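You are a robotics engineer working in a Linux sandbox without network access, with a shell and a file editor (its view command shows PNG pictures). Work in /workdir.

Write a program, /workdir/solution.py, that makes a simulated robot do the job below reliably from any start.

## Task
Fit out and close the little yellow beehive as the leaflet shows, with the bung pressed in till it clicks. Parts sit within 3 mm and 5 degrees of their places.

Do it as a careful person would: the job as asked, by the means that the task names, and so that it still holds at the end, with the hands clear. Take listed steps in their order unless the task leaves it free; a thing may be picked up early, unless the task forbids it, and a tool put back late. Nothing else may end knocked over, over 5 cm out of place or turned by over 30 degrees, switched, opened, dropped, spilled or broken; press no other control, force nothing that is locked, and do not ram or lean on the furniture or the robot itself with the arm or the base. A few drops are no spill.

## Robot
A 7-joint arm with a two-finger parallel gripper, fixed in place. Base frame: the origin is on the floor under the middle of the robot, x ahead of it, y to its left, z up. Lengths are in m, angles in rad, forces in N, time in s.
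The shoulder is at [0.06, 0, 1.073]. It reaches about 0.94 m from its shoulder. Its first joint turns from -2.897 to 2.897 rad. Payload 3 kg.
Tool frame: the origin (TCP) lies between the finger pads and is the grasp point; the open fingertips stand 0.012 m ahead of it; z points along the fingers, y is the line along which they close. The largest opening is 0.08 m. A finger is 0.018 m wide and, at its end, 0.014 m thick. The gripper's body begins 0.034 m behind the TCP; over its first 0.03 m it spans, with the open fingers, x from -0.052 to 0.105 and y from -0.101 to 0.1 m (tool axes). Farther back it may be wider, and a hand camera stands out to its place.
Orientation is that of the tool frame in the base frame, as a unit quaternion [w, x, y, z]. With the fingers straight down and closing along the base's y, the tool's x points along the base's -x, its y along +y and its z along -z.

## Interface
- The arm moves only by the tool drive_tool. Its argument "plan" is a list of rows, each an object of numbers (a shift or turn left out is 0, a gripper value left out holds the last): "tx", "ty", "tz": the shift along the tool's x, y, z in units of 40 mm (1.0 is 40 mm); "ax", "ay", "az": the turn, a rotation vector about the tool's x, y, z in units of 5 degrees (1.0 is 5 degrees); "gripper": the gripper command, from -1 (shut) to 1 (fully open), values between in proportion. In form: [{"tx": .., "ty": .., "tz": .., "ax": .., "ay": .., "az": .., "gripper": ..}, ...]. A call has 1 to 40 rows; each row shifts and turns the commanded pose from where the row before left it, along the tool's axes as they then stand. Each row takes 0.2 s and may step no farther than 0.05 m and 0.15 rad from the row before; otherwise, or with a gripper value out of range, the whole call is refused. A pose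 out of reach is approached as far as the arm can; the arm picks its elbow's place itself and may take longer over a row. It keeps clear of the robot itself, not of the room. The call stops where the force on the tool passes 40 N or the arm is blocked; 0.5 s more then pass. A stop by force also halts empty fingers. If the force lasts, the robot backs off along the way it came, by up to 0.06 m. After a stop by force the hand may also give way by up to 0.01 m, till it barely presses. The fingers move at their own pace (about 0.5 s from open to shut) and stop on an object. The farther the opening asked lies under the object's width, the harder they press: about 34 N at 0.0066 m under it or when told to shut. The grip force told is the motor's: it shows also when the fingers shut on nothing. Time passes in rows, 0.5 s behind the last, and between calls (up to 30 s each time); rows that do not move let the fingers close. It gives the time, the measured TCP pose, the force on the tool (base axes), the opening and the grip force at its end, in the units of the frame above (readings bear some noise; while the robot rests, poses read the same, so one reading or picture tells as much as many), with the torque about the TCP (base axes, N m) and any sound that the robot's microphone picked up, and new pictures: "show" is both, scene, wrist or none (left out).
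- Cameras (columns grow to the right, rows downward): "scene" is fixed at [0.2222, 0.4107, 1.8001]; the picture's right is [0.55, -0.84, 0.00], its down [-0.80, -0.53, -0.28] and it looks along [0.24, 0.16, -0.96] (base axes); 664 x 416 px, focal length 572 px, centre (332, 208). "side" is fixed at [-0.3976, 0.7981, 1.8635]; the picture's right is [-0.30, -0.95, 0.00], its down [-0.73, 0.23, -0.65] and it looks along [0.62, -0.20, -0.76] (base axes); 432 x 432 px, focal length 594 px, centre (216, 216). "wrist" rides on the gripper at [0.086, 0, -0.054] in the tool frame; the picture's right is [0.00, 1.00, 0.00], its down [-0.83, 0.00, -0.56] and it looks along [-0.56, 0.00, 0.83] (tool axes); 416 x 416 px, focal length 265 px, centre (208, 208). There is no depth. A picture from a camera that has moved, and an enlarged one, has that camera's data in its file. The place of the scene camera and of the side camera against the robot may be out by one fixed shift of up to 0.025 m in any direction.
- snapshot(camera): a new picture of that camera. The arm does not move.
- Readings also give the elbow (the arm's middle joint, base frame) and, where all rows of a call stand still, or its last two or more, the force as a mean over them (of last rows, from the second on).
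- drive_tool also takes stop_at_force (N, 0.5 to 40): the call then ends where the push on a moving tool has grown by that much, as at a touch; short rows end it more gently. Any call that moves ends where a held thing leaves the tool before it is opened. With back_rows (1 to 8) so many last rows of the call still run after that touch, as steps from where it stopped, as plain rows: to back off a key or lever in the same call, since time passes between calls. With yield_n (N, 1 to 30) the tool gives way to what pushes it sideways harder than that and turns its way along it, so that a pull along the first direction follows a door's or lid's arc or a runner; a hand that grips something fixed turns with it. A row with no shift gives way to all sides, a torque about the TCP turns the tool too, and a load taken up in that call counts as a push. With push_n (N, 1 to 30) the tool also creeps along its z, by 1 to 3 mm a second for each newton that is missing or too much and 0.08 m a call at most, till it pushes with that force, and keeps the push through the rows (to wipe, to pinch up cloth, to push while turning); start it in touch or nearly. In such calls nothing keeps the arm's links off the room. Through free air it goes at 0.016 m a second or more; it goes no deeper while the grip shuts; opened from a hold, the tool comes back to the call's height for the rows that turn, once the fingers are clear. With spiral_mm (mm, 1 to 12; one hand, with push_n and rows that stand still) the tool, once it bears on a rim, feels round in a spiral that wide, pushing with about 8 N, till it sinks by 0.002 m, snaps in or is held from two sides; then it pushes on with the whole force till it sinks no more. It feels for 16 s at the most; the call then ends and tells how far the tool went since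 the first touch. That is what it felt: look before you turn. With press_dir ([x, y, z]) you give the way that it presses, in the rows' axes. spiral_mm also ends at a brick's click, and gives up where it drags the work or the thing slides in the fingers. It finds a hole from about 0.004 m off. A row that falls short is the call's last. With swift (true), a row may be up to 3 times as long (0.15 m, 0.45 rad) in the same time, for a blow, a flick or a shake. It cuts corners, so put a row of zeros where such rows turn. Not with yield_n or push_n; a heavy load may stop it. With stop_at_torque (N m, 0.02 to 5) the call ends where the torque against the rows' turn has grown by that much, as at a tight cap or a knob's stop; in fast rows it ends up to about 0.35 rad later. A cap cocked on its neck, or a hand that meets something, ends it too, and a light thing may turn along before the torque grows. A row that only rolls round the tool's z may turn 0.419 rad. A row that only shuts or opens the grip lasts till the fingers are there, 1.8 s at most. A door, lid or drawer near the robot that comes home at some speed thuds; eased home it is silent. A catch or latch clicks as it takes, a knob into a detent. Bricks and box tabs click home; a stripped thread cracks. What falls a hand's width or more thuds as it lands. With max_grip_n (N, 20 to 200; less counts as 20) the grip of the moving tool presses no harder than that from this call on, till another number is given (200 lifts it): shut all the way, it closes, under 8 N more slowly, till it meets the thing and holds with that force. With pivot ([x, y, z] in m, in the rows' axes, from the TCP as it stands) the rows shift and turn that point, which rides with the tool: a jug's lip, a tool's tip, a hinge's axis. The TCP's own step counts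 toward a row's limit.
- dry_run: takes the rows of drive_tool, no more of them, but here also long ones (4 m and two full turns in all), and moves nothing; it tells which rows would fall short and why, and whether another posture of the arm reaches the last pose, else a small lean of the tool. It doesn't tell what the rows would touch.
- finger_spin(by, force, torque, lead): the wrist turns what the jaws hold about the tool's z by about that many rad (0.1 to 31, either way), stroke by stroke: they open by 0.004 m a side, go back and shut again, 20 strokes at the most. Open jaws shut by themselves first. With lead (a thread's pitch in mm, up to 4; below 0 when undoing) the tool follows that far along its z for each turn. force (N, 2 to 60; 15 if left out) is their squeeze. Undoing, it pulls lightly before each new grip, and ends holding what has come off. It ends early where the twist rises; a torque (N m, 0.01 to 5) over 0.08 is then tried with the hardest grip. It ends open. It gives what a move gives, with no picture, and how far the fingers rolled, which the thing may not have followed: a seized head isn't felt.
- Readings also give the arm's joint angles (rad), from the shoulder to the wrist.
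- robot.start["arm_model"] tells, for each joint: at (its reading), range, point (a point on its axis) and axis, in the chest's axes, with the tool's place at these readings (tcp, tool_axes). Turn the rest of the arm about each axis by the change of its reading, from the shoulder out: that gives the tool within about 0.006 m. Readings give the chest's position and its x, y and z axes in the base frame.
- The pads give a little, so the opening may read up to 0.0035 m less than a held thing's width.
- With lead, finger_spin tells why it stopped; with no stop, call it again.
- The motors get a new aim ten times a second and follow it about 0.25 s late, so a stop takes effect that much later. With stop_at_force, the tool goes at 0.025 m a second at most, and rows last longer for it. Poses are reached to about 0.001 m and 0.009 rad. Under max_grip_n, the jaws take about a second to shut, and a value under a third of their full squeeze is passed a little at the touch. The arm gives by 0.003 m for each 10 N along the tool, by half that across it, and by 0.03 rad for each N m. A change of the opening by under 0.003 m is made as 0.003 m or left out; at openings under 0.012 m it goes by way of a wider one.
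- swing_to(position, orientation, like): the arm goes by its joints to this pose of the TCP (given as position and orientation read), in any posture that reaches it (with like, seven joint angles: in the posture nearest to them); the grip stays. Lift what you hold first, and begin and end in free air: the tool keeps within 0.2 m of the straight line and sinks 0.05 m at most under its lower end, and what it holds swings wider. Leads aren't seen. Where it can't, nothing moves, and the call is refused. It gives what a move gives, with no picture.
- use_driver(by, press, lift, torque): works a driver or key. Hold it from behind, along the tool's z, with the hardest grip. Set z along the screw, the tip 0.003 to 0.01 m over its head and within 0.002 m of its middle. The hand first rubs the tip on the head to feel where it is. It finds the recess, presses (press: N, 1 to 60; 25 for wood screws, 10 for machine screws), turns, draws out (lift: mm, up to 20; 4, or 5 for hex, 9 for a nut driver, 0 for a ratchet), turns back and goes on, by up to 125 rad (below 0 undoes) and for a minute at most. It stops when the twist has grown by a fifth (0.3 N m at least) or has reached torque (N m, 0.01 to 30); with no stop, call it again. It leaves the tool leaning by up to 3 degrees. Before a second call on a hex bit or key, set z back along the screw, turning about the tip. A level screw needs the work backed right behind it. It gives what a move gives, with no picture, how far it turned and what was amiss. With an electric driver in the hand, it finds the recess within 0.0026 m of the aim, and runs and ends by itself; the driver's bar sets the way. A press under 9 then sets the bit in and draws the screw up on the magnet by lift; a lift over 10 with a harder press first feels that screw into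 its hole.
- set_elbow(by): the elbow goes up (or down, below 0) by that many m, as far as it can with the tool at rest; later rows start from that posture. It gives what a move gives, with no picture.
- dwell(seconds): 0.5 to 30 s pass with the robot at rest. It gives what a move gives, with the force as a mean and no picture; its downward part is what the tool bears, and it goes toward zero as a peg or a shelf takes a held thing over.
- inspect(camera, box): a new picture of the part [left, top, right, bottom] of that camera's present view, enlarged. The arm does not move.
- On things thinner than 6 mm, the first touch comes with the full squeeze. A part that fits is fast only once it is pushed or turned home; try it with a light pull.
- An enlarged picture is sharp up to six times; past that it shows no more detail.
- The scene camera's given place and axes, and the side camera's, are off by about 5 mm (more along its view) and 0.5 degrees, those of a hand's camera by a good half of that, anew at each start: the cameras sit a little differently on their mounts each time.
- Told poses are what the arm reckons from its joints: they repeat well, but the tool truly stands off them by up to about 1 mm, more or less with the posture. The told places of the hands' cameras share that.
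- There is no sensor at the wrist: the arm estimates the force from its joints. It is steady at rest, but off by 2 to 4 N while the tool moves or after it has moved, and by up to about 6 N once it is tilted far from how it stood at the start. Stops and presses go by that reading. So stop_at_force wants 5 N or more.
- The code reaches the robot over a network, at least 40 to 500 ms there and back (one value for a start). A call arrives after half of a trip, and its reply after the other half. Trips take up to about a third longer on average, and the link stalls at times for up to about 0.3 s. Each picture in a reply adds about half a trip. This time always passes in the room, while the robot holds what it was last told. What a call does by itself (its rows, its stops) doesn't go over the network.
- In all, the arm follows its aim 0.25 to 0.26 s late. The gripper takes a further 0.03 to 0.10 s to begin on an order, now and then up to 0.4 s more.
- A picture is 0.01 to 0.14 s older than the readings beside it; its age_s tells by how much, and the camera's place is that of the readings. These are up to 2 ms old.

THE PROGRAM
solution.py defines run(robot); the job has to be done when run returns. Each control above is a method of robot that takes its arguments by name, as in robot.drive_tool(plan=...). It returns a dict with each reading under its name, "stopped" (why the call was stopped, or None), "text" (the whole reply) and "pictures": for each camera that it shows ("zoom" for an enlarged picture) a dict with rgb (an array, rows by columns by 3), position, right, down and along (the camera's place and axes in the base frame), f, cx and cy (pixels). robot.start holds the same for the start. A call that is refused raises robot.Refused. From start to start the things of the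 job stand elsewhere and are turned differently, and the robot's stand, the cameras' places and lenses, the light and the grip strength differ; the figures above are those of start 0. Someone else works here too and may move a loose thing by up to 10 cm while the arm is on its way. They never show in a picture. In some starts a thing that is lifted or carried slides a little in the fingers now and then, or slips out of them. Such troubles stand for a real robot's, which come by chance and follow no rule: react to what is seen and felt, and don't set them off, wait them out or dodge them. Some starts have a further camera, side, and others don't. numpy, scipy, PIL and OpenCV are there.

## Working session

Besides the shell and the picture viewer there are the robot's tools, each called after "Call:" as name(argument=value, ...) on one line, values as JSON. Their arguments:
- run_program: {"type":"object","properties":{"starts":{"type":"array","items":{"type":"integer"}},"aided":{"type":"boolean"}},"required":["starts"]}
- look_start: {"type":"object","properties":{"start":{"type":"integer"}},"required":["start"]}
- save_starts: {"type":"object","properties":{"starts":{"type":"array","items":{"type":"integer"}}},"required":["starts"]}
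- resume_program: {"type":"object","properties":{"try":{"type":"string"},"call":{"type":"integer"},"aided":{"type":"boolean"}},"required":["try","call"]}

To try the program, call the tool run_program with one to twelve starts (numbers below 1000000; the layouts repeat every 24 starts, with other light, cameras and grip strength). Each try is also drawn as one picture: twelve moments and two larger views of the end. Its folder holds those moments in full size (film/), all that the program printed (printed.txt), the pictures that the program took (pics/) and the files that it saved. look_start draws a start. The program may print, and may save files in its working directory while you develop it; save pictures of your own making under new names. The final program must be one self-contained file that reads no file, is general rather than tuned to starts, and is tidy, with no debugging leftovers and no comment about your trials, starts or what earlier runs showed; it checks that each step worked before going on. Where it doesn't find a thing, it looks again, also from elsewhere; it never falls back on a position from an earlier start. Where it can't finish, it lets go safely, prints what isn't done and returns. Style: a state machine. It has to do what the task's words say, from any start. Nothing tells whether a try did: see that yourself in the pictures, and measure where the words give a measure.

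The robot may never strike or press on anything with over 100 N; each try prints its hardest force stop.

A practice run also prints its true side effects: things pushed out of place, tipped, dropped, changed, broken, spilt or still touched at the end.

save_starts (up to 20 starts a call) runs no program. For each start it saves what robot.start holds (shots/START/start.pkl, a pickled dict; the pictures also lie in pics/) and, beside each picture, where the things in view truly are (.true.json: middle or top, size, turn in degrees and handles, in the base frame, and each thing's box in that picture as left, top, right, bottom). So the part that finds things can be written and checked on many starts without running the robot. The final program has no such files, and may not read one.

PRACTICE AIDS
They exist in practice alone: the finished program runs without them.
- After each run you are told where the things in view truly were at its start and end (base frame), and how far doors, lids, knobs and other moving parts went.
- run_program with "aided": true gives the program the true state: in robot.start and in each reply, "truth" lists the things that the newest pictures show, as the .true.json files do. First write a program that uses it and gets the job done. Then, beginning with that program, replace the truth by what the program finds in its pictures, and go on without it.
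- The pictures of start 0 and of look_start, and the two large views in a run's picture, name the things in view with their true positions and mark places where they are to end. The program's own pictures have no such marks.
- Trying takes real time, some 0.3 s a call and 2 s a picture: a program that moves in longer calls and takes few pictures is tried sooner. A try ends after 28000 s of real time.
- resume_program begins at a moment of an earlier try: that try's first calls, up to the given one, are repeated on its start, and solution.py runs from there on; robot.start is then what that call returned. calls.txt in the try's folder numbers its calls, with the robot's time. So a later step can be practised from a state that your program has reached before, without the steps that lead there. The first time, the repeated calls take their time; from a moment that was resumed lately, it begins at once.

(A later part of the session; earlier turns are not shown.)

```bash
cd /workdir && cat src/30_vision.py
```

```text
# ----------------------------------------------------------------------------
# Seeing: colour finds a thing roughly, its edges give the exact pose
# ----------------------------------------------------------------------------

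# For each colour, the mix of red, green and blue in which it stands out from the table.
COLOURS = {"yellow": (0, 1, -1), "pale": (0, 0.6, 0), "tan": (0, 1, 0), "white": (0, 0, 0.5),
           "blue": (-1, 0, 0.8), "red": (1, -1.4, 0)}

# How freely a fit may shift and turn a thing (standard deviations).
MM_DEG = np.array([MM] * 3 + [DEG] * 3)
ON_TABLE = MM_DEG * [5, 5, 0.5, 0.1, 0.1, 5]
ANYWHERE = MM_DEG * [30, 30, 30, 1, 1, 5]
HELD_FAST = MM_DEG * [0.3, 0.3, 0.15, 0.3, 0.2, 0.2]
HELD_LOOSELY = MM_DEG * [1.5, 0.3, 1.5, 0.3, 1, 0.2]

GAMMA = 2.2     # a blurred edge keeps its place only in linear light


def sample(image, pixels):
    pixels = (pixels - 0.5).astype(np.float32)
    return cv2.remap(image, pixels[..., 0], pixels[..., 1], cv2.INTER_LINEAR, borderMode=cv2.BORDER_REPLICATE)


class View:
    """One picture with its camera. `cover` lists (pose, boxes) of what is known to block the view."""

    def __init__(self, picture, mount=np.eye(4), cover=()):
        axes = np.array([picture["right"], picture["down"], picture["along"]], float).T
        self.told = pose(Rotation.from_matrix(axes).as_matrix(), picture["position"])
        self.camera = self.told @ mount
        self.f = picture["f"]
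        self.centre = np.array([picture["cx"], picture["cy"]])
        self.light = cv2.GaussianBlur(np.asarray(picture["rgb"], np.float32) ** GAMMA, (0, 0), 0.8)
        self.image = self.light ** (1 / GAMMA)
        self.size = np.array(self.image.shape[1::-1])
        self.cover = list(cover)
        gx, gy = (cv2.Sobel(self.image, cv2.CV_32F, *order) / 8 for order in ((1, 0), (0, 1)))
        xx, yy, xy = (gx * gx).sum(2), (gy * gy).sum(2), (gx * gy).sum(2)
        slope = np.sqrt(xx + yy)
        self.grain = 1.0 + 1.5 * np.percentile(slope, 40)
        crest = slope > 0.75 * cv2.dilate(slope, np.ones((3, 3)))
        strength = crest * slope ** 2 / (slope ** 2 + (2 * self.grain) ** 2)
        self.edges = np.dstack([xx - yy, 2 * xy]) * (strength / (slope ** 2 + 1e-6))[..., None]

    @property
    def eye(self):
        return self.camera[:3, 3]

    def project(self, points):
        local = apply(inverse(self.camera), points)
        return self.centre + self.f * local[..., :2] / np.maximum(local[..., 2:], 1e-3)

    def shows(self, points, others=()):
        """Which points lie in the picture with nothing known before them."""
        pixels = self.project(points)
        seen = ((pixels > 4) & (pixels < self.size - 4)).all(1)
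        for T, boxes in [*self.cover, *others]:
            if seen.any():
                back = inverse(T)
                seen[seen] = ~hidden(apply(back, points[seen]), apply(back, self.eye), boxes)
        return seen


class Outline:
    """The edges of a shape at a pose as one view should show them."""

    def __init__(self, shape, T, view, others=()):
        points = apply(T, shape.points)
        pixels = view.project(points)
        directions = shape.tangents @ T[:3, :3].T
        along = (view.project(points + MM * directions) - pixels) / MM
        scale = view.f / np.linalg.norm(points - view.eye, axis=1)
        length = np.linalg.norm(along, axis=1)
        keep = view.shows(points, [(T, shape.boxes), *others]) & (length > 0.3 * scale)
        self.solid = T, shape.boxes
        self.view, self.on_top, self.directions = view, shape.on_top[keep], directions[keep]
        self.points, self.pixels, self.scale = points[keep], pixels[keep], scale[keep]
        self.tangents = along[keep] / length[keep, None]
        self.normals = self.tangents[:, ::-1] * [-1, 1]
        self.share_seen = keep[shape.on_top].mean()

    def telling(self):
        """How much the top edges would move in the picture if the shape stood higher (0 to 1)."""
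        moved = ((self.view.project(self.points + [0, 0, MM]) - self.pixels) * self.normals).sum(1) / (MM * self.scale)
        return self.share_seen * np.abs(moved[self.on_top]).mean() if self.on_top.any() else 0.0

    def measure(self, reach):
        """How far (pixels) the picture's edge lies from each point, within `reach` (m), and its weight."""
        width = np.clip(reach * self.scale, 2.0, 30.0)[:, None]
        steps = np.arange(-np.ceil(width.max()) - 1.5, np.ceil(width.max()) + 1.6, 0.5)
        line = self.pixels[:, None] + steps[None, :, None] * self.normals[:, None]
        profile = sum(sample(self.view.light, line + k * self.tangents[:, None]) for k in (-2, 0, 2)) / 3
        slope, contrast = (np.linalg.norm(p[:, 4:] - p[:, :-4], axis=2) / 2 for p in (profile, profile ** (1 / GAMMA)))
        before, here, after = slope[:, :-2], slope[:, 1:-1], slope[:, 2:]
        contrast, steps = contrast[:, 1:-1], steps[3:-3]
        peaks = (here > before) & (here >= after) & (np.abs(steps) <= width) & (contrast > self.view.grain)
        merit = peaks * np.sqrt(contrast) * np.exp(-(steps / width) ** 2)
        best = np.arange(len(merit)), merit.argmax(1)
        curve = np.minimum(before[best] - 2 * here[best] + after[best], -1e-6)
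        miss = steps[best[1]] + np.clip(0.25 * (before[best] - after[best]) / curve, -0.25, 0.25)
        return miss, peaks[best] * np.minimum(contrast[best] / (4 * self.view.grain), 1)

    def equations(self, reach, axes):
        """Weighted linear equations for a small motion of the points in the frame `axes`."""
        miss, weight = self.measure(reach)
        doubt = np.maximum(0.25 * reach * self.scale, 0.5)
        weight = np.sqrt(weight / (1 + (miss / doubt) ** 2) ** 2) / doubt * 0.25
        local = apply(inverse(self.view.camera), self.points)
        inward = -(self.normals * local[:, :2]).sum(1) / local[:, 2]
        pull = np.c_[self.normals, inward] * (self.view.f / local[:, 2:]) @ self.view.camera[:3, :3].T
        pull = pull @ axes[:3, :3]
        return np.c_[pull, np.cross(apply(inverse(axes), self.points), pull)] * weight[:, None], miss * weight

    def hits(self, within):
        """How clearly (0 to 1) the picture shows an edge this close to each point."""
        miss, weight = self.measure(1.3 * within)
        return (np.abs(miss) < np.maximum(within * self.scale, 0.9)) * np.minimum(2 * weight, 1)

    def outermost(self):
        """Which points stand against the background."""
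        back, rays = inverse(self.solid[0]), self.points - self.view.eye
        aside = np.cross(self.directions, rays)
        aside *= 0.7 * MM / np.linalg.norm(aside, axis=1, keepdims=True)
        left, right = (hidden(apply(back, self.view.eye + 3 * (rays + s * aside)), apply(back, self.view.eye), self.solid[1])
                       for s in (-1, 1))
        return ~(left & right)


def middle_axes(shape, T):
    return T @ shift(*shape.middle)


def fit(shape, T, views, spread, reach=2 * MM, axes=None, others=()):
    """Pull the shape's edges onto the pictures'; `spread` says how freely it moves in `axes`."""
    axes = middle_axes(shape, T) if axes is None else axes
    start, change = T, np.zeros(6)
    for width in np.maximum(reach * np.array([1, 1, 0.7, 0.5, 0.35, 0.25, 0.25]), 0.5 * MM):
        normal, pull = np.diag(1 / spread ** 2), -change / spread ** 2
        for view in views:
            outline = Outline(shape, T, view, others)
            if len(outline.points):
                rows, miss = outline.equations(width, axes)
                normal, pull = normal + rows.T @ rows, pull + rows.T @ miss
        change = change + np.linalg.solve(normal, pull)
        T = nudged(start, axes, change)
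    return T


def support(shape, T, views, others=()):
    """The share of the shape's top edges that the views show where they should be."""
    outlines = [Outline(shape, T, view, others) for view in views]
    shown = sum(o.share_seen * o.hits(0.6 * MM)[o.on_top].mean() for o in outlines if o.on_top.sum() >= 12)
    return float(shown / max(sum(o.share_seen for o in outlines), 0.15))


def support_aloft(shape, T, views, others=()):
    """The same for a part in the air, of which all edges count, and most those against the background."""
    outlines = [o for o in (Outline(shape, T, view, others) for view in views) if len(o.points)]
    trust = [np.where(o.outermost(), 1, 0.4) for o in outlines]
    return float(sum(t @ o.hits(0.4 * MM) for t, o in zip(trust, outlines)) / max(sum(t.sum() for t in trust), 20))


def scan(shape, T, view, spans, axes=None, others=(), keep=3):
    """The best few poses on a grid round T; `spans` gives (half range, step) for each of six motions, or None."""
    axes = middle_axes(shape, T) if axes is None else axes
    outline = Outline(shape, T, view, others)
    if len(outline.points) < 12:
        return []
    pick = np.unique(np.linspace(0, len(outline.points) - 1, 160).astype(int))
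    ranges = [np.arange(-round(s[0] / s[1]), round(s[0] / s[1]) + 1) * s[1] if s else np.zeros(1) for s in spans]
    coarse = max(s[1] for s in spans[:3] if s) * np.median(outline.scale)
    edges = cv2.GaussianBlur(view.edges, (0, 0), max(0.45 * coarse, 0.7))
    shifts = np.array(list(itertools.product(*ranges[:3])))
    turns = np.array(list(itertools.product(*ranges[3:])))
    ends = [apply(inverse(axes), outline.points[pick] + k * outline.directions[pick]) for k in (0, MM)]
    scores = []
    for angles in turns:
        points, ahead = (apply(axes @ turn(*angles), end) for end in ends)
        along = view.project(ahead) - view.project(points)
        double = 2 * np.arctan2(along[:, 1], along[:, 0])
        pixels = view.project(points[None] + (shifts @ axes[:3, :3].T)[:, None])
        found = sample(edges, pixels) * ((pixels > 0) & (pixels < view.size)).all(2, keepdims=True)
        agree = -(found[..., 0] * np.cos(double) + found[..., 1] * np.sin(double))
        scores.append(np.maximum(agree, 0) @ np.where(outline.on_top[pick], 1.0, 0.5))
    scores = np.array(scores).reshape([len(r) for r in ranges[3:] + ranges[:3]])
    peaks = np.argwhere(scores == ndimage.maximum_filter(scores, 3, mode="nearest"))
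    peaks = peaks[np.argsort(-scores[tuple(peaks.T)])[:keep]]
    return [nudged(T, axes, np.array([r[i] for r, i in zip(ranges, np.roll(peak, 3))])) for peak in peaks]


def track(shape, T, views, spans, spread=ON_TABLE, axes=None, others=()):
    """The best pose near T, and its support: by a scan, then by a finer one round the best of that."""
    view = max(views, key=lambda v: Outline(shape, T, v, others).share_seen * np.sqrt(v.f))
    best = T, 0.0
    for keep in (3, 2):
        reach = max(s[1] for s in spans[:3] if s)
        for guess in scan(shape, best[0], view, spans, axes, others, keep):
            P = fit(shape, guess, views, spread, reach, axes, others)
            best = max(best, (P, support(shape, P, views, others)), key=lambda r: r[1])
        if not 0.3 < best[1] < 0.9:
            break
        spans = [s and (1.5 * s[1], s[1] / 2) for s in spans]
    return best


def track_held(shape, T, views, tool, others):
    """The pose of a part in the fingers, its support, and whether it has slid away from T."""
    still = fit(shape, T, views, HELD_FAST, MM, tool, others)
    best = still, support_aloft(shape, still, views, others), False
    merit = best[1] + 0.05
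    for view, ranges in itertools.product(views, [(9, 0, 9, 0, 0, 0), (9, 0, 9, 0, 12, 0)]) if merit < 1 else ():
        for guess in scan(shape, T, view, spans_for(shape, ranges, 1.2 * MM), tool, others):
            P = fit(shape, guess, views, HELD_LOOSELY, 1.2 * MM, tool, others)
            backing = support_aloft(shape, P, views, others)
            doubt = 0.02 * np.sum((offset(P @ inverse(T) @ tool, tool) / (5 * MM_DEG)) ** 2)
            if backing - doubt > merit:
                best, merit = (P, backing, True), backing - doubt
    return best


def spans_for(shape, ranges, step=2 * MM):
    """Search spans from six half ranges in mm and degrees; turns are stepped to suit the shape's size."""
    steps = [step] * 3 + [1.3 * step / shape.radius] * 3
    spans = [(half, size) if half else None for half, size in zip(MM_DEG * ranges, steps)]
    return spans if shape.symmetry <= 2 else spans[:5] + [None]


def face_masks(outline, yaw, cell, half):
    """Weights for the means over a face and over a band round it."""
    grid = np.arange(-half, half + 1) * cell / MM
    x = grid[:, None] * np.cos(yaw) + grid[None] * np.sin(yaw)
    y = grid[None] * np.cos(yaw) - grid[:, None] * np.sin(yaw)
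    if np.isscalar(outline):
        depth = np.hypot(x, y) - outline
    else:
        depth = np.min([np.max([x0 - x, x - x1, y0 - y, y - y1], axis=0) for x0, x1, y0, y1 in outline], axis=0)
    inside = np.clip(0.5 - depth * MM / cell, 0, 1)
    band = (depth > 2) & (depth < 11)
    return np.float32(inside / inside.sum()), np.float32(band / band.sum())


def spot(shape, view, floor, middle, radius, others=(), keep=4):
    """Likely upright poses of the shape on the level `floor` within `radius` of `middle`, with scores."""
    colour, height, outline = shape.face
    cell = (3.5 if shape.radius > 0.08 else 2.5) * MM
    half = int(np.ceil((shape.radius + 12 * MM) / cell))
    count = fft.next_fast_len(2 * (int(radius / cell) + half), real=True)
    line = (np.arange(count) - count // 2) * cell
    x, y = np.meshgrid(middle[0] + line, middle[1] + line, indexing="ij")
    points = np.dstack([x, y, np.full_like(x, floor + height * MM)])
    coarse = points[1::3, 1::3]
    seen = view.shows(coarse.reshape(-1, 3), others).reshape(coarse.shape[:2])
    seen = cv2.resize(np.float32(seen), (count, count), interpolation=cv2.INTER_NEAREST) > 0
    if not seen.any():
        return []
    tone = sample(np.maximum(view.image @ np.float32(COLOURS[colour]), 0), view.project(points))
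    tone = (tone - np.median(tone[seen])) * seen
    plain, squared = fft.rfft2(tone), fft.rfft2(tone ** 2)
    yaws = [0.0] if np.isscalar(outline) else np.arange(0, np.pi, min(10 * DEG, 8 * MM / shape.radius))
    best, best_yaw = np.full(x.shape, -np.inf), np.zeros(x.shape)
    for yaw in yaws:
        inside, band = (fft.rfft2(mask, x.shape).conj() for mask in face_masks(outline, yaw, cell, half))
        a, b, power = (fft.irfft2(s, x.shape) for s in (plain * inside, plain * band, squared * (inside + band) / 2))
        score = (a - b) / 2 / np.sqrt(np.maximum(power - (a + b) ** 2 / 4, 0) + 8 ** 2)
        best_yaw[score > best] = yaw
        best = np.maximum(best, score)
    best, best_yaw = (np.roll(image, (half, half), (0, 1)) for image in (best, best_yaw))
    best[np.hypot(x - middle[0], y - middle[1]) > radius] = 0
    peaks = np.argwhere((best == ndimage.maximum_filter(best, 11)) & (best > 0.25))
    peaks = peaks[np.argsort(-best[tuple(peaks.T)])[:keep]]
    return [(upright((x[i, j], y[i, j], floor), best_yaw[i, j]), float(best[i, j])) for i, j in peaks]


def spot_leaflet(views, hive):
    """The pose behind the hive where a leaning sheet's outline best parts white from its ground, or None."""
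    half_width, _, height = LEAFLET.high
    rim = np.array([(x * half_width, 0, 0, 0, 0, -1) for x in np.linspace(-1, 1, 15)]
                   + [(s * half_width, 0, z * height, s, 0, 0) for s in (-1, 1) for z in np.linspace(0.05, 0.95, 12)])
    places = apply(hive, list(itertools.product(np.arange(-0.2, 0.2, 0.005), np.arange(0.07, 0.35, 0.005), [0])))
    best, best_pose = 12.0, None
    for yaw in np.arange(-16, 17, 2) * DEG:
        R, score = turn(z=yaw_of(hive) + yaw) @ LEAFLET_LEAN, 0
        for view in views:
            tone = view.image @ np.float32([-0.6, 0, 1])
            inner, outer = (view.project(places[:, None] + apply(R, rim[:, :3] + s * 6 * MM * rim[:, 3:]))
                            for s in (-1, 1))
            shown = ((inner > 0) & (inner < view.size) & (outer > 0) & (outer < view.size)).all(2)
            score = score + (shown * np.clip((sample(tone, inner) - sample(tone, outer)) / 25, -1, 1)).sum(1)
        if score.max() > best:
            best, best_pose = score.max(), shift(*places[score.argmax()]) @ R
    return best_pose


def spot_hive(view, floors, middle, radius):
    """The hive's pose and its support, on a table of unknown height."""
    guesses = [guess for floor in floors for guess in spot(HIVE, view, floor, middle, radius, keep=1)]
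    if not guesses:
        return None, 0.0
    T = max(guesses, key=lambda guess: guess[1])[0]
    spans = spans_for(HIVE, (15, 15, 15, 0, 0, 5), 3 * MM)
    return max((track(HIVE, T @ turn(z=flip), [view], spans, ANYWHERE) for flip in (0, np.pi)), key=lambda r: r[1])


def calibrate(sightings):
    """The hive's pose and the hand camera's true seat from (view, hive pose) pairs taken from several sides."""
    rim = shift(z=HIVE.high[2])
    first = upright(apply(sightings[0][1], rim[:3, 3]), yaw_of(sightings[0][1]))
    spread = np.r_[MM_DEG * [20, 20, 20, 0.05, 0.05, 5], MM_DEG * [2.5, 2.5, 2.5, 0.3, 0.3, 0.3]]
    noise = MM_DEG * [0.3, 0.3, 0.4, 0.1, 0.1, 0.05]

    def unpack(x):
        return nudged(first, first, (x * spread)[:6]), nudged(np.eye(4), np.eye(4), (x * spread)[6:])

    def misses(x):
        top, mount = unpack(x)
        return np.concatenate([x] + [offset(view.told @ mount @ inverse(view.camera) @ T @ rim, top) / noise
                                     for view, T in sightings])

    top, mount = unpack(least_squares(misses, np.zeros(12), loss="soft_l1", f_scale=2).x)
    return top @ inverse(rim), mount
```

```bash
cd /workdir && cat src/40_arm.py src/50_bench.py
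```

```text
# ----------------------------------------------------------------------------
# The arm: what it can reach, how it moves and how it takes pictures
# ----------------------------------------------------------------------------

HAND = boxes_mm((-30, 30, -102, 102, -130, -34), (-52, -30, -21, 21, -85, -40), (30, 80, -7, 7, -112, -66),
                (75, 112, -14, 14, -85, -45), (-60, 60, -60, 60, -290, -130))
FINGER_TIP, FINGER_HALF_WIDTH, WIDE_OPEN = 12 * MM, 9 * MM, 80 * MM
ROW_KEYS = ("tx", "ty", "tz", "ax", "ay", "az")
ROW_UNITS = np.array([40 * MM] * 3 + [5 * DEG] * 3)
TOUCH = 6.5     # N: a push that counts as contact


def fingers(opening):
    half = opening / 2 / MM
    return boxes_mm(*[span for s in (-1, 1) for span in ((-9, 9, s * half, s * (half + 14), -10, 12),
                                                         (-11, 11, s * half, s * (half + 27), -34, -10))])


def hand_pose(position, heading, tilt):
    """Fingers down, the camera on the side `heading`, the fingertips swung that way by `tilt`."""
    return upright(position, heading) @ turn(x=np.pi) @ turn(y=tilt)


def raised(T, by):
    return shift(z=by) @ T


def unit(vector):
    return vector / np.linalg.norm(vector)


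def eased(count):
    """Shares of a way for so many rows, slow at both ends."""
    return 0.5 - 0.5 * np.cos(np.pi * np.arange(1, count + 1) / count)


class Reach:
    """The arm's geometry with the elbow held high."""

    def __init__(self, start):
        model = start["arm_model"]
        points = np.array(model["point"])
        self.shoulder = start["chest position"] + points[1] @ start["chest axes"]
        self.upper_arm, self.forearm = (np.linalg.norm(points[a] - points[b]) for a, b in ((3, 1), (4, 3)))
        self.wrist_back = (model["tcp"] - points[5]) @ model["axis"][6]
        self.wrist_side = np.linalg.norm(np.cross(model["tcp"] - points[5], model["axis"][6]))
        self.spin_range = model["range"][6]

    def posture(self, T):
        """Wrist, elbow and the last joint's angle for a pose of the tool."""
        flange, elbow = apply(T, (0, 0, -self.wrist_back)), self.shoulder
        for _ in range(3):
            inward = unit((elbow - flange) @ T[:3, :2])
            wrist = flange + self.wrist_side * T[:3, :2] @ inward
            span = np.linalg.norm(wrist - self.shoulder)
            along = (wrist - self.shoulder) / span
            out = (span ** 2 + self.upper_arm ** 2 - self.forearm ** 2) / (2 * span)
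            up = np.sqrt(max(self.upper_arm ** 2 - out ** 2, 0)) * unit([0, 0, 1] - along[2] * along)
            elbow = self.shoulder + out * along + up
        middle = np.mean(self.spin_range)
        return wrist, elbow, middle + wrap(-np.arctan2(inward[1], inward[0]) - middle)

    def spare(self, T):
        """How much farther the arm could stretch (m) and its last joint turn (rad) at this pose."""
        wrist, _, spin = self.posture(T)
        stretch = self.upper_arm + self.forearm - 6 * MM - np.linalg.norm(wrist - self.shoulder)
        return stretch, min(spin - self.spin_range[0], self.spin_range[1] - spin)

    def bearing(self, point):
        return np.arctan2(*(point - self.shoulder)[1::-1])

    def drawn_in(self, T, margin=5 * MM):
        """The pose, shifted level toward the robot as far as it has to be for the arm to get there."""
        inward = unit((self.shoulder - T[:3, 3]) * [1, 1, 0])
        for _ in range(3):
            T = shift(*inward * max(margin - self.spare(T)[0], 0)) @ T
        return T

    def crossing(self, A, B):
        """Poses from A to B, turning the way round that the last joint allows."""
        wanted = self.bearing(B[:3, 3]) - self.bearing(A[:3, 3]) - (self.posture(B)[2] - self.posture(A)[2])
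        yaw = wanted + wrap(yaw_of(B) - yaw_of(A) - wanted)
        unturned = pose((turn(z=-yaw) @ B)[:3, :3], B[:3, 3])
        way = offset(unturned, A)
        count = np.linalg.norm(way[:3]) / 0.025 + (abs(yaw) + np.linalg.norm(way[3:])) / 0.09
        poses = []
        for share in eased(int(count) + 2):
            T = between(A, unturned, share)
            poses.append(self.drawn_in(pose((turn(z=share * yaw) @ T)[:3, :3], T[:3, 3]), 0))
        return poses


class Slipped(Exception):
    """The held part has left the fingers."""


class Blocked(Exception):
    """A move through what should be free air has met something."""


class Arm:
    """The robot with its last readings. `aim` is the commanded pose, `tool` the measured one."""

    def __init__(self, robot):
        self.robot = robot
        self.reach = Reach(robot.start)
        self.load = None        # the width of what the fingers hold
        self.heard = ""
        self.note(robot.start)
        self.aim = self.tool
        self.lens = View(robot.start["pictures"]["wrist"])
        self.lens_place = inverse(self.tool) @ self.lens.told
        self.mount = np.eye(4)  # how the hand camera truly sits against its told place

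    def note(self, reply):
        w, x, y, z = reply["orientation"]
        self.tool = pose(Rotation.from_quat([x, y, z, w]).as_matrix(), reply["position"])
        self.width, self.elbow = reply["width"], np.array(reply["elbow"])
        self.force = np.array(reply["force"])
        self.heard += str(reply.get("heard", ""))
        if self.load and self.width < 0.5 * self.load:
            self.load = None
            self.aim = self.tool
            raise Slipped

    def drive(self, poses, **options):
        """Run through the poses, one row each; False if the move was cut short."""
        for first in range(0, len(poses), 40):
            chunk = poses[first:first + 40]
            rows = [dict(zip(ROW_KEYS, map(float, offset(B, A) / ROW_UNITS)))
                    for A, B in zip([self.aim] + chunk, chunk)]
            reply = self.robot.drive_tool(plan=rows, **options)
            self.note(reply)
            if reply["stopped"]:
                nearest = min(chunk, key=lambda T: np.linalg.norm(offset(T, self.tool) / ROW_UNITS))
                self.aim = pose(nearest[:3, :3], self.tool[:3, 3])
                return False
            self.aim = chunk[-1]
        return True

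    def fly(self, poses):
        if not self.drive(poses):
            raise Blocked

    def move(self, target, step=0.02):
        way = offset(target, self.aim)
        count = int(np.linalg.norm(way[:3]) / step + np.linalg.norm(way[3:]) / 0.08) + 1
        if np.abs(way).max() > 1e-4:
            self.fly([between(self.aim, target, share) for share in eased(count)])

    def rise(self, by, step=0.02):
        if by > 0:
            self.move(self.reach.drawn_in(raised(self.aim, by), 0), step)

    def cross(self, target):
        self.fly(self.reach.crossing(self.aim, target))
        if self.elbow[2] < self.reach.posture(self.tool)[1][2] - 0.025:
            self.note(self.robot.set_elbow(by=0.3))

    def feel(self, target, step=2 * MM, force=TOUCH):
        """Go in short rows until something is touched; False if something was."""
        way = offset(target, self.aim)
        count = int(np.linalg.norm(way[:3]) / step + np.linalg.norm(way[3:]) / 0.03) + 1
        return self.drive([between(self.aim, target, k / count) for k in range(1, count + 1)], stop_at_force=force)

    def settle(self, target):
        """Come down onto the target in small steps, each taking out half of the arm's lag; False at a touch."""
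        heights = np.array([6, 4.5, 3, 1.5, 0, 0, 0, 0, 0]) * MM
        if not self.feel(raised(target, heights[0]), 3 * MM):
            return False
        for height, lower in zip(heights, heights[1:]):
            miss = (raised(target, height) - self.tool)[:3, 3]
            if height == 0 and np.linalg.norm(miss * [1, 1, 0.5]) < 0.35 * MM:
                break
            if not self.feel(raised(shift(*0.5 * miss) @ self.aim, lower - height), 4 * MM):
                return False
        return True

    def open(self, opening):
        self.load = None
        self.note(self.robot.drive_tool(plan=[{"gripper": float(2 * opening / WIDE_OPEN - 1)}]))

    def shut(self):
        self.note(self.robot.drive_tool(plan=[{"gripper": -1.0}, {}]))

    def scene(self):
        return View(self.robot.snapshot(camera="scene")["pictures"]["scene"])

    def camera_at(self, tool):
        return tool @ self.lens_place @ self.mount

    def look(self, points=None):
        """A view through the hand camera, enlarged to these points if any are given."""
        cover = [(self.tool, fingers(self.width + 2 * MM) + [[-1.5 * MM], [1.5 * MM]] * np.array([1, 0, 1]))]
        if points is not None:
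            self.lens.camera = self.camera_at(self.tool)
            pixels = np.clip(self.lens.project(points), 0, self.lens.size)
            side = np.clip(np.ptp(pixels, axis=0).max(), self.lens.size[0] / 5, self.lens.size[0])
            corner = np.clip((pixels.min(0) + pixels.max(0) - side) / 2, 0, self.lens.size - side)
            if side < 0.95 * self.lens.size[0]:
                reply = self.robot.inspect(camera="wrist", box=[float(v) for v in (*corner, *corner + side)])
                return View(reply["pictures"]["zoom"], self.mount, cover)
        return View(self.robot.snapshot(camera="wrist")["pictures"]["wrist"], self.mount, cover)

    def view_pose(self, point, heading, tilt, distance):
        """The tool's pose that has the point at this distance, in the picture's middle above the fingers."""
        T = hand_pose((0, 0, 0), heading, tilt)
        ahead = apply(self.camera_at(T), distance * unit(np.array([0, -0.2, 1])))
        return self.reach.drawn_in(shift(*point - ahead) @ T)


# ----------------------------------------------------------------------------
# The bench: where the things are, and which poses of the arm keep clear of them
# ----------------------------------------------------------------------------

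HEADROOM = 0.15     # the fingers and what they hold travel at least this high over the table
LIFT = 0.11         # the hand has to be able to rise this far from where it takes or leaves a part


@dataclass(eq=False)
class Thing:
    name: str
    shape: Shape
    holder: "Thing" = None      # what it stands on or hangs in
    place: np.ndarray = None    # its pose there; None if that isn't known, or if the hand has it

    @property
    def pose(self):
        ground = self.holder.pose if self.holder else np.eye(4)
        return None if ground is None or self.place is None else ground @ self.place

    @pose.setter
    def pose(self, T):
        self.place = inverse(self.holder.pose) @ T if self.holder else T


class Bench:
    def __init__(self, arm):
        self.arm = arm
        self.table = table = Thing("table", TABLE)  # its origin is where the hive first stood
        self.extent = None                          # the corners of the table's part that the kit took up
        self.hive = Thing("hive body", HIVE, table)
        self.leaflet = Thing("leaflet", LEAFLET, table)
        self.rack = Thing("frame holder", rack_shape(RACK_X), table)
        self.stand = Thing("excluder holder", FULL_STAND, table)
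        self.excluder = Thing("queen excluder", EXCLUDER, self.stand, shift(z=5 * MM))
        self.frames = [Thing(f"comb frame {k}", FRAME, self.rack, shift(x * MM, 0, 15 * MM))
                       for k, x in enumerate(RACK_X, 1)]
        self.feeder = Thing("feeder", FEEDER, table)
        self.block = Thing("entrance block", BLOCK, table)
        self.board = Thing("crown board", BOARD, table)
        self.bung = Thing("bung", BUNG, table)
        self.roof = Thing("roof", ROOF, table)
        self.loose = [self.rack, self.roof, self.board, self.stand, self.feeder, self.block, self.bung]
        self.things = [self.hive, self.leaflet, self.excluder, *self.frames, *self.loose]

    @property
    def floor(self):
        return self.table.pose[2, 3]

    def around(self, thing=None, exact=False):
        """(pose, boxes) of all other known things; the holders' own shapes already have what they hold."""
        holds_it = thing in (self.rack, self.stand)
        return [(other.pose, other.shape.boxes if exact and other is self.hive else other.shape.hull)
                for other in self.things
                if other.pose is not None and other is not thing and not (holds_it and other.holder is thing)]

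    def lodge(self, part, holder, place):
        """Note that a part has come to rest somewhere or, with no place, has left."""
        part.holder, part.place = holder, place
        self.rack.shape = rack_shape([x for frame, x in zip(self.frames, RACK_X) if frame.holder is self.rack])
        self.stand.shape = FULL_STAND if self.excluder.holder is self.stand else EMPTY_STAND

    # Finding

    def find(self, thing, views, middle, radius, hidden_by=()):
        """Look for a thing that stands on the table within `radius` of `middle`."""
        shape, others = thing.shape, [*self.around(thing), *hidden_by]
        spans = spans_for(shape, (18, 18, 0, 0, 0, 45) if shape is FEEDER else (10, 10, 0, 0, 0, 10))
        best, best_pose = (0.35 if shape is FEEDER else 0.56), None
        for view in views:
            for guess, score in spot(shape, view, self.floor, middle, radius, others, keep=3):
                if score > best:
                    T, backing = track(shape, guess, [view], spans, others=others)
                    if score * backing > best and clearance(T, shape.hull, others) > -6 * MM:
                        best, best_pose = score * backing, T
        dbg('find', thing.name, best_pose is not None, best)
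        if best_pose is not None:
            thing.pose = self.nearest_alike(thing, best_pose)
        return best_pose is not None

    @staticmethod
    def nearest_alike(thing, T):
        if thing.pose is None:
            return T
        return min(thing.shape.alike(T), key=lambda P: abs(wrap(yaw_of(P) - yaw_of(thing.pose))))

    def follow(self, thing, view, ranges=(10, 10, 0, 0, 0, 5), spread=ON_TABLE, axes=None, hidden_by=(), step=2 * MM):
        """Measure a thing's pose near where it was last seen; False if it isn't there."""
        others = [*self.around(thing, exact=True), *hidden_by]
        T, backing = track(thing.shape, thing.pose, [view], spans_for(thing.shape, ranges, step), spread, axes, others)
        dbg('follow', thing.name, backing, np.round(offset(T, thing.pose) / MM_DEG, 1), 'seen', Outline(thing.shape, T, view, others).share_seen)
        if backing > 0.55:
            thing.pose = T
        return backing > 0.55

    def review(self, view, point):
        """Note any of the loose things round a point that the view shows in another place; True if there is one."""
        moved = False
        for thing in self.loose:
            was = thing.pose
            if was is not None and thing.holder is self.table and np.linalg.norm(was[:3, 3] - point) < 0.3:
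                others = self.around(thing)
                T = fit(thing.shape, was, [view], ON_TABLE, 4 * MM, others=others)
                if support(thing.shape, T, [view], others) < 0.45 and self.find(thing, [view], was[:3, 3], 0.13):
                    moved |= strayed(thing.shape, was, thing.pose) > 5 * MM
                    dbg('REVIEW', thing.name, strayed(thing.shape, was, thing.pose))
        return moved

    # Keeping clear

    def solids(self, thing=None):
        return self.around(thing) + [(self.table.pose, TABLE.hull)]

    def arm_room(self, tool):
        """The distance from the middle of the wrist and forearm to the leaflet."""
        if self.leaflet.pose is None:
            return np.inf
        wrist, elbow, _ = self.arm.reach.posture(tool)
        return distance(np.linspace(wrist, elbow, 9), self.leaflet.pose, LEAFLET.hull).min()

    def strain(self, tool, opening, solids, lift=0.0):
        """What speaks against a pose of the hand: 0 if nothing does, infinite if it can't be taken."""
        stretch, spin = np.min([self.arm.reach.spare(raised(tool, z)) for z in {0, lift}], axis=0)
        cost = shortfall(stretch, 0, 0.035) + shortfall(spin, 0.1, 0.5) + shortfall(self.arm_room(tool), 0.055, 0.11)
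        if np.isfinite(cost):
            cost += shortfall(clearance(tool, HAND, solids), 1.5 * MM, 12 * MM)
        if np.isfinite(cost):
            cost += shortfall(clearance(tool, fingers(opening), solids), 0.2 * MM, 3 * MM)
        return cost

    def travel(self, target, load=None):
        """Go up, across and down to the target. `load` is (pose in the tool's frame, boxes) of a held part."""
        arm, solids = self.arm, self.solids()
        bodies = [(np.eye(4), np.vstack([HAND, fingers(arm.width)]))] + ([load] if load else [])
        hang = max(arm.aim[2, 3] - lowest(arm.aim @ T, boxes) for T, boxes in bodies)
        for level in self.floor + HEADROOM + hang + np.arange(0, 0.25, 0.04):
            up, over = (arm.reach.drawn_in(raised(T, max(level - T[2, 3], 0)), 0) for T in (arm.aim, target))
            if all(clearance(tool @ T, boxes, solids) > 20 * MM and self.arm_room(tool) > 0.08
                   for tool in arm.reach.crossing(up, over)[1::2] for T, boxes in bodies):
                break
        dbg('travel level', level - self.floor)
        arm.move(up)
        arm.cross(over)
        arm.move(target)

    def viewpoints(self, shape, T, others, far):
        """Poses of the tool from which a shape at T is seen well, the best first and each from another side."""
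        arm, solids, options = self.arm, self.solids(), []
        for swing in np.arange(-180, 180, 30) * DEG:
            poses = []
            for tilt in np.array([-10, 5, 20]) * DEG:
                tool = arm.view_pose(apply(T, shape.middle), yaw_of(arm.aim) + swing, tilt, far)
                tool = arm.reach.drawn_in(raised(tool, max(self.floor + HEADROOM + 0.02 - tool[2, 3], 0)))
                arm.lens.camera = arm.camera_at(tool)
                outline = Outline(shape, T, arm.lens, [*others, (tool, fingers(WIDE_OPEN))])
                spin = abs(arm.reach.posture(tool)[2] - arm.reach.posture(arm.aim)[2])
                poses.append((0.1 * (spin + self.strain(tool, WIDE_OPEN, solids))
                              - outline.share_seen - 2 * outline.telling(), tool))
            options.append(min(poses, key=lambda option: option[0]))
        chosen = []
        for cost, tool in sorted(options, key=lambda option: option[0]):
            if np.isfinite(cost) and all(abs(wrap(yaw_of(tool) - yaw_of(other))) > 80 * DEG for other in chosen):
                chosen.append(tool)
        return chosen


def strayed(shape, A, B):
    """How far the shape's corners move from one pose to the other."""
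    return np.linalg.norm(shape.corners(A) - shape.corners(B), axis=1).max()


def lowest(T, boxes):
    middles, halves = apply(T, boxes.mean(1)), (boxes[:, 1] - boxes[:, 0]) / 2
    return (middles[:, 2] - halves @ np.abs(T[2, :3])).min()


def clearance(T, boxes, solids):
    return min((gap(T, boxes, *solid) for solid in solids), default=np.inf)


def shortfall(value, least, ample):
    """A cost that grows from 0 at an ample value to 3 at the least one, and is infinite below that."""
    return 3 * max((ample - value) / (ample - least), 0) ** 2 if value >= least else np.inf
```

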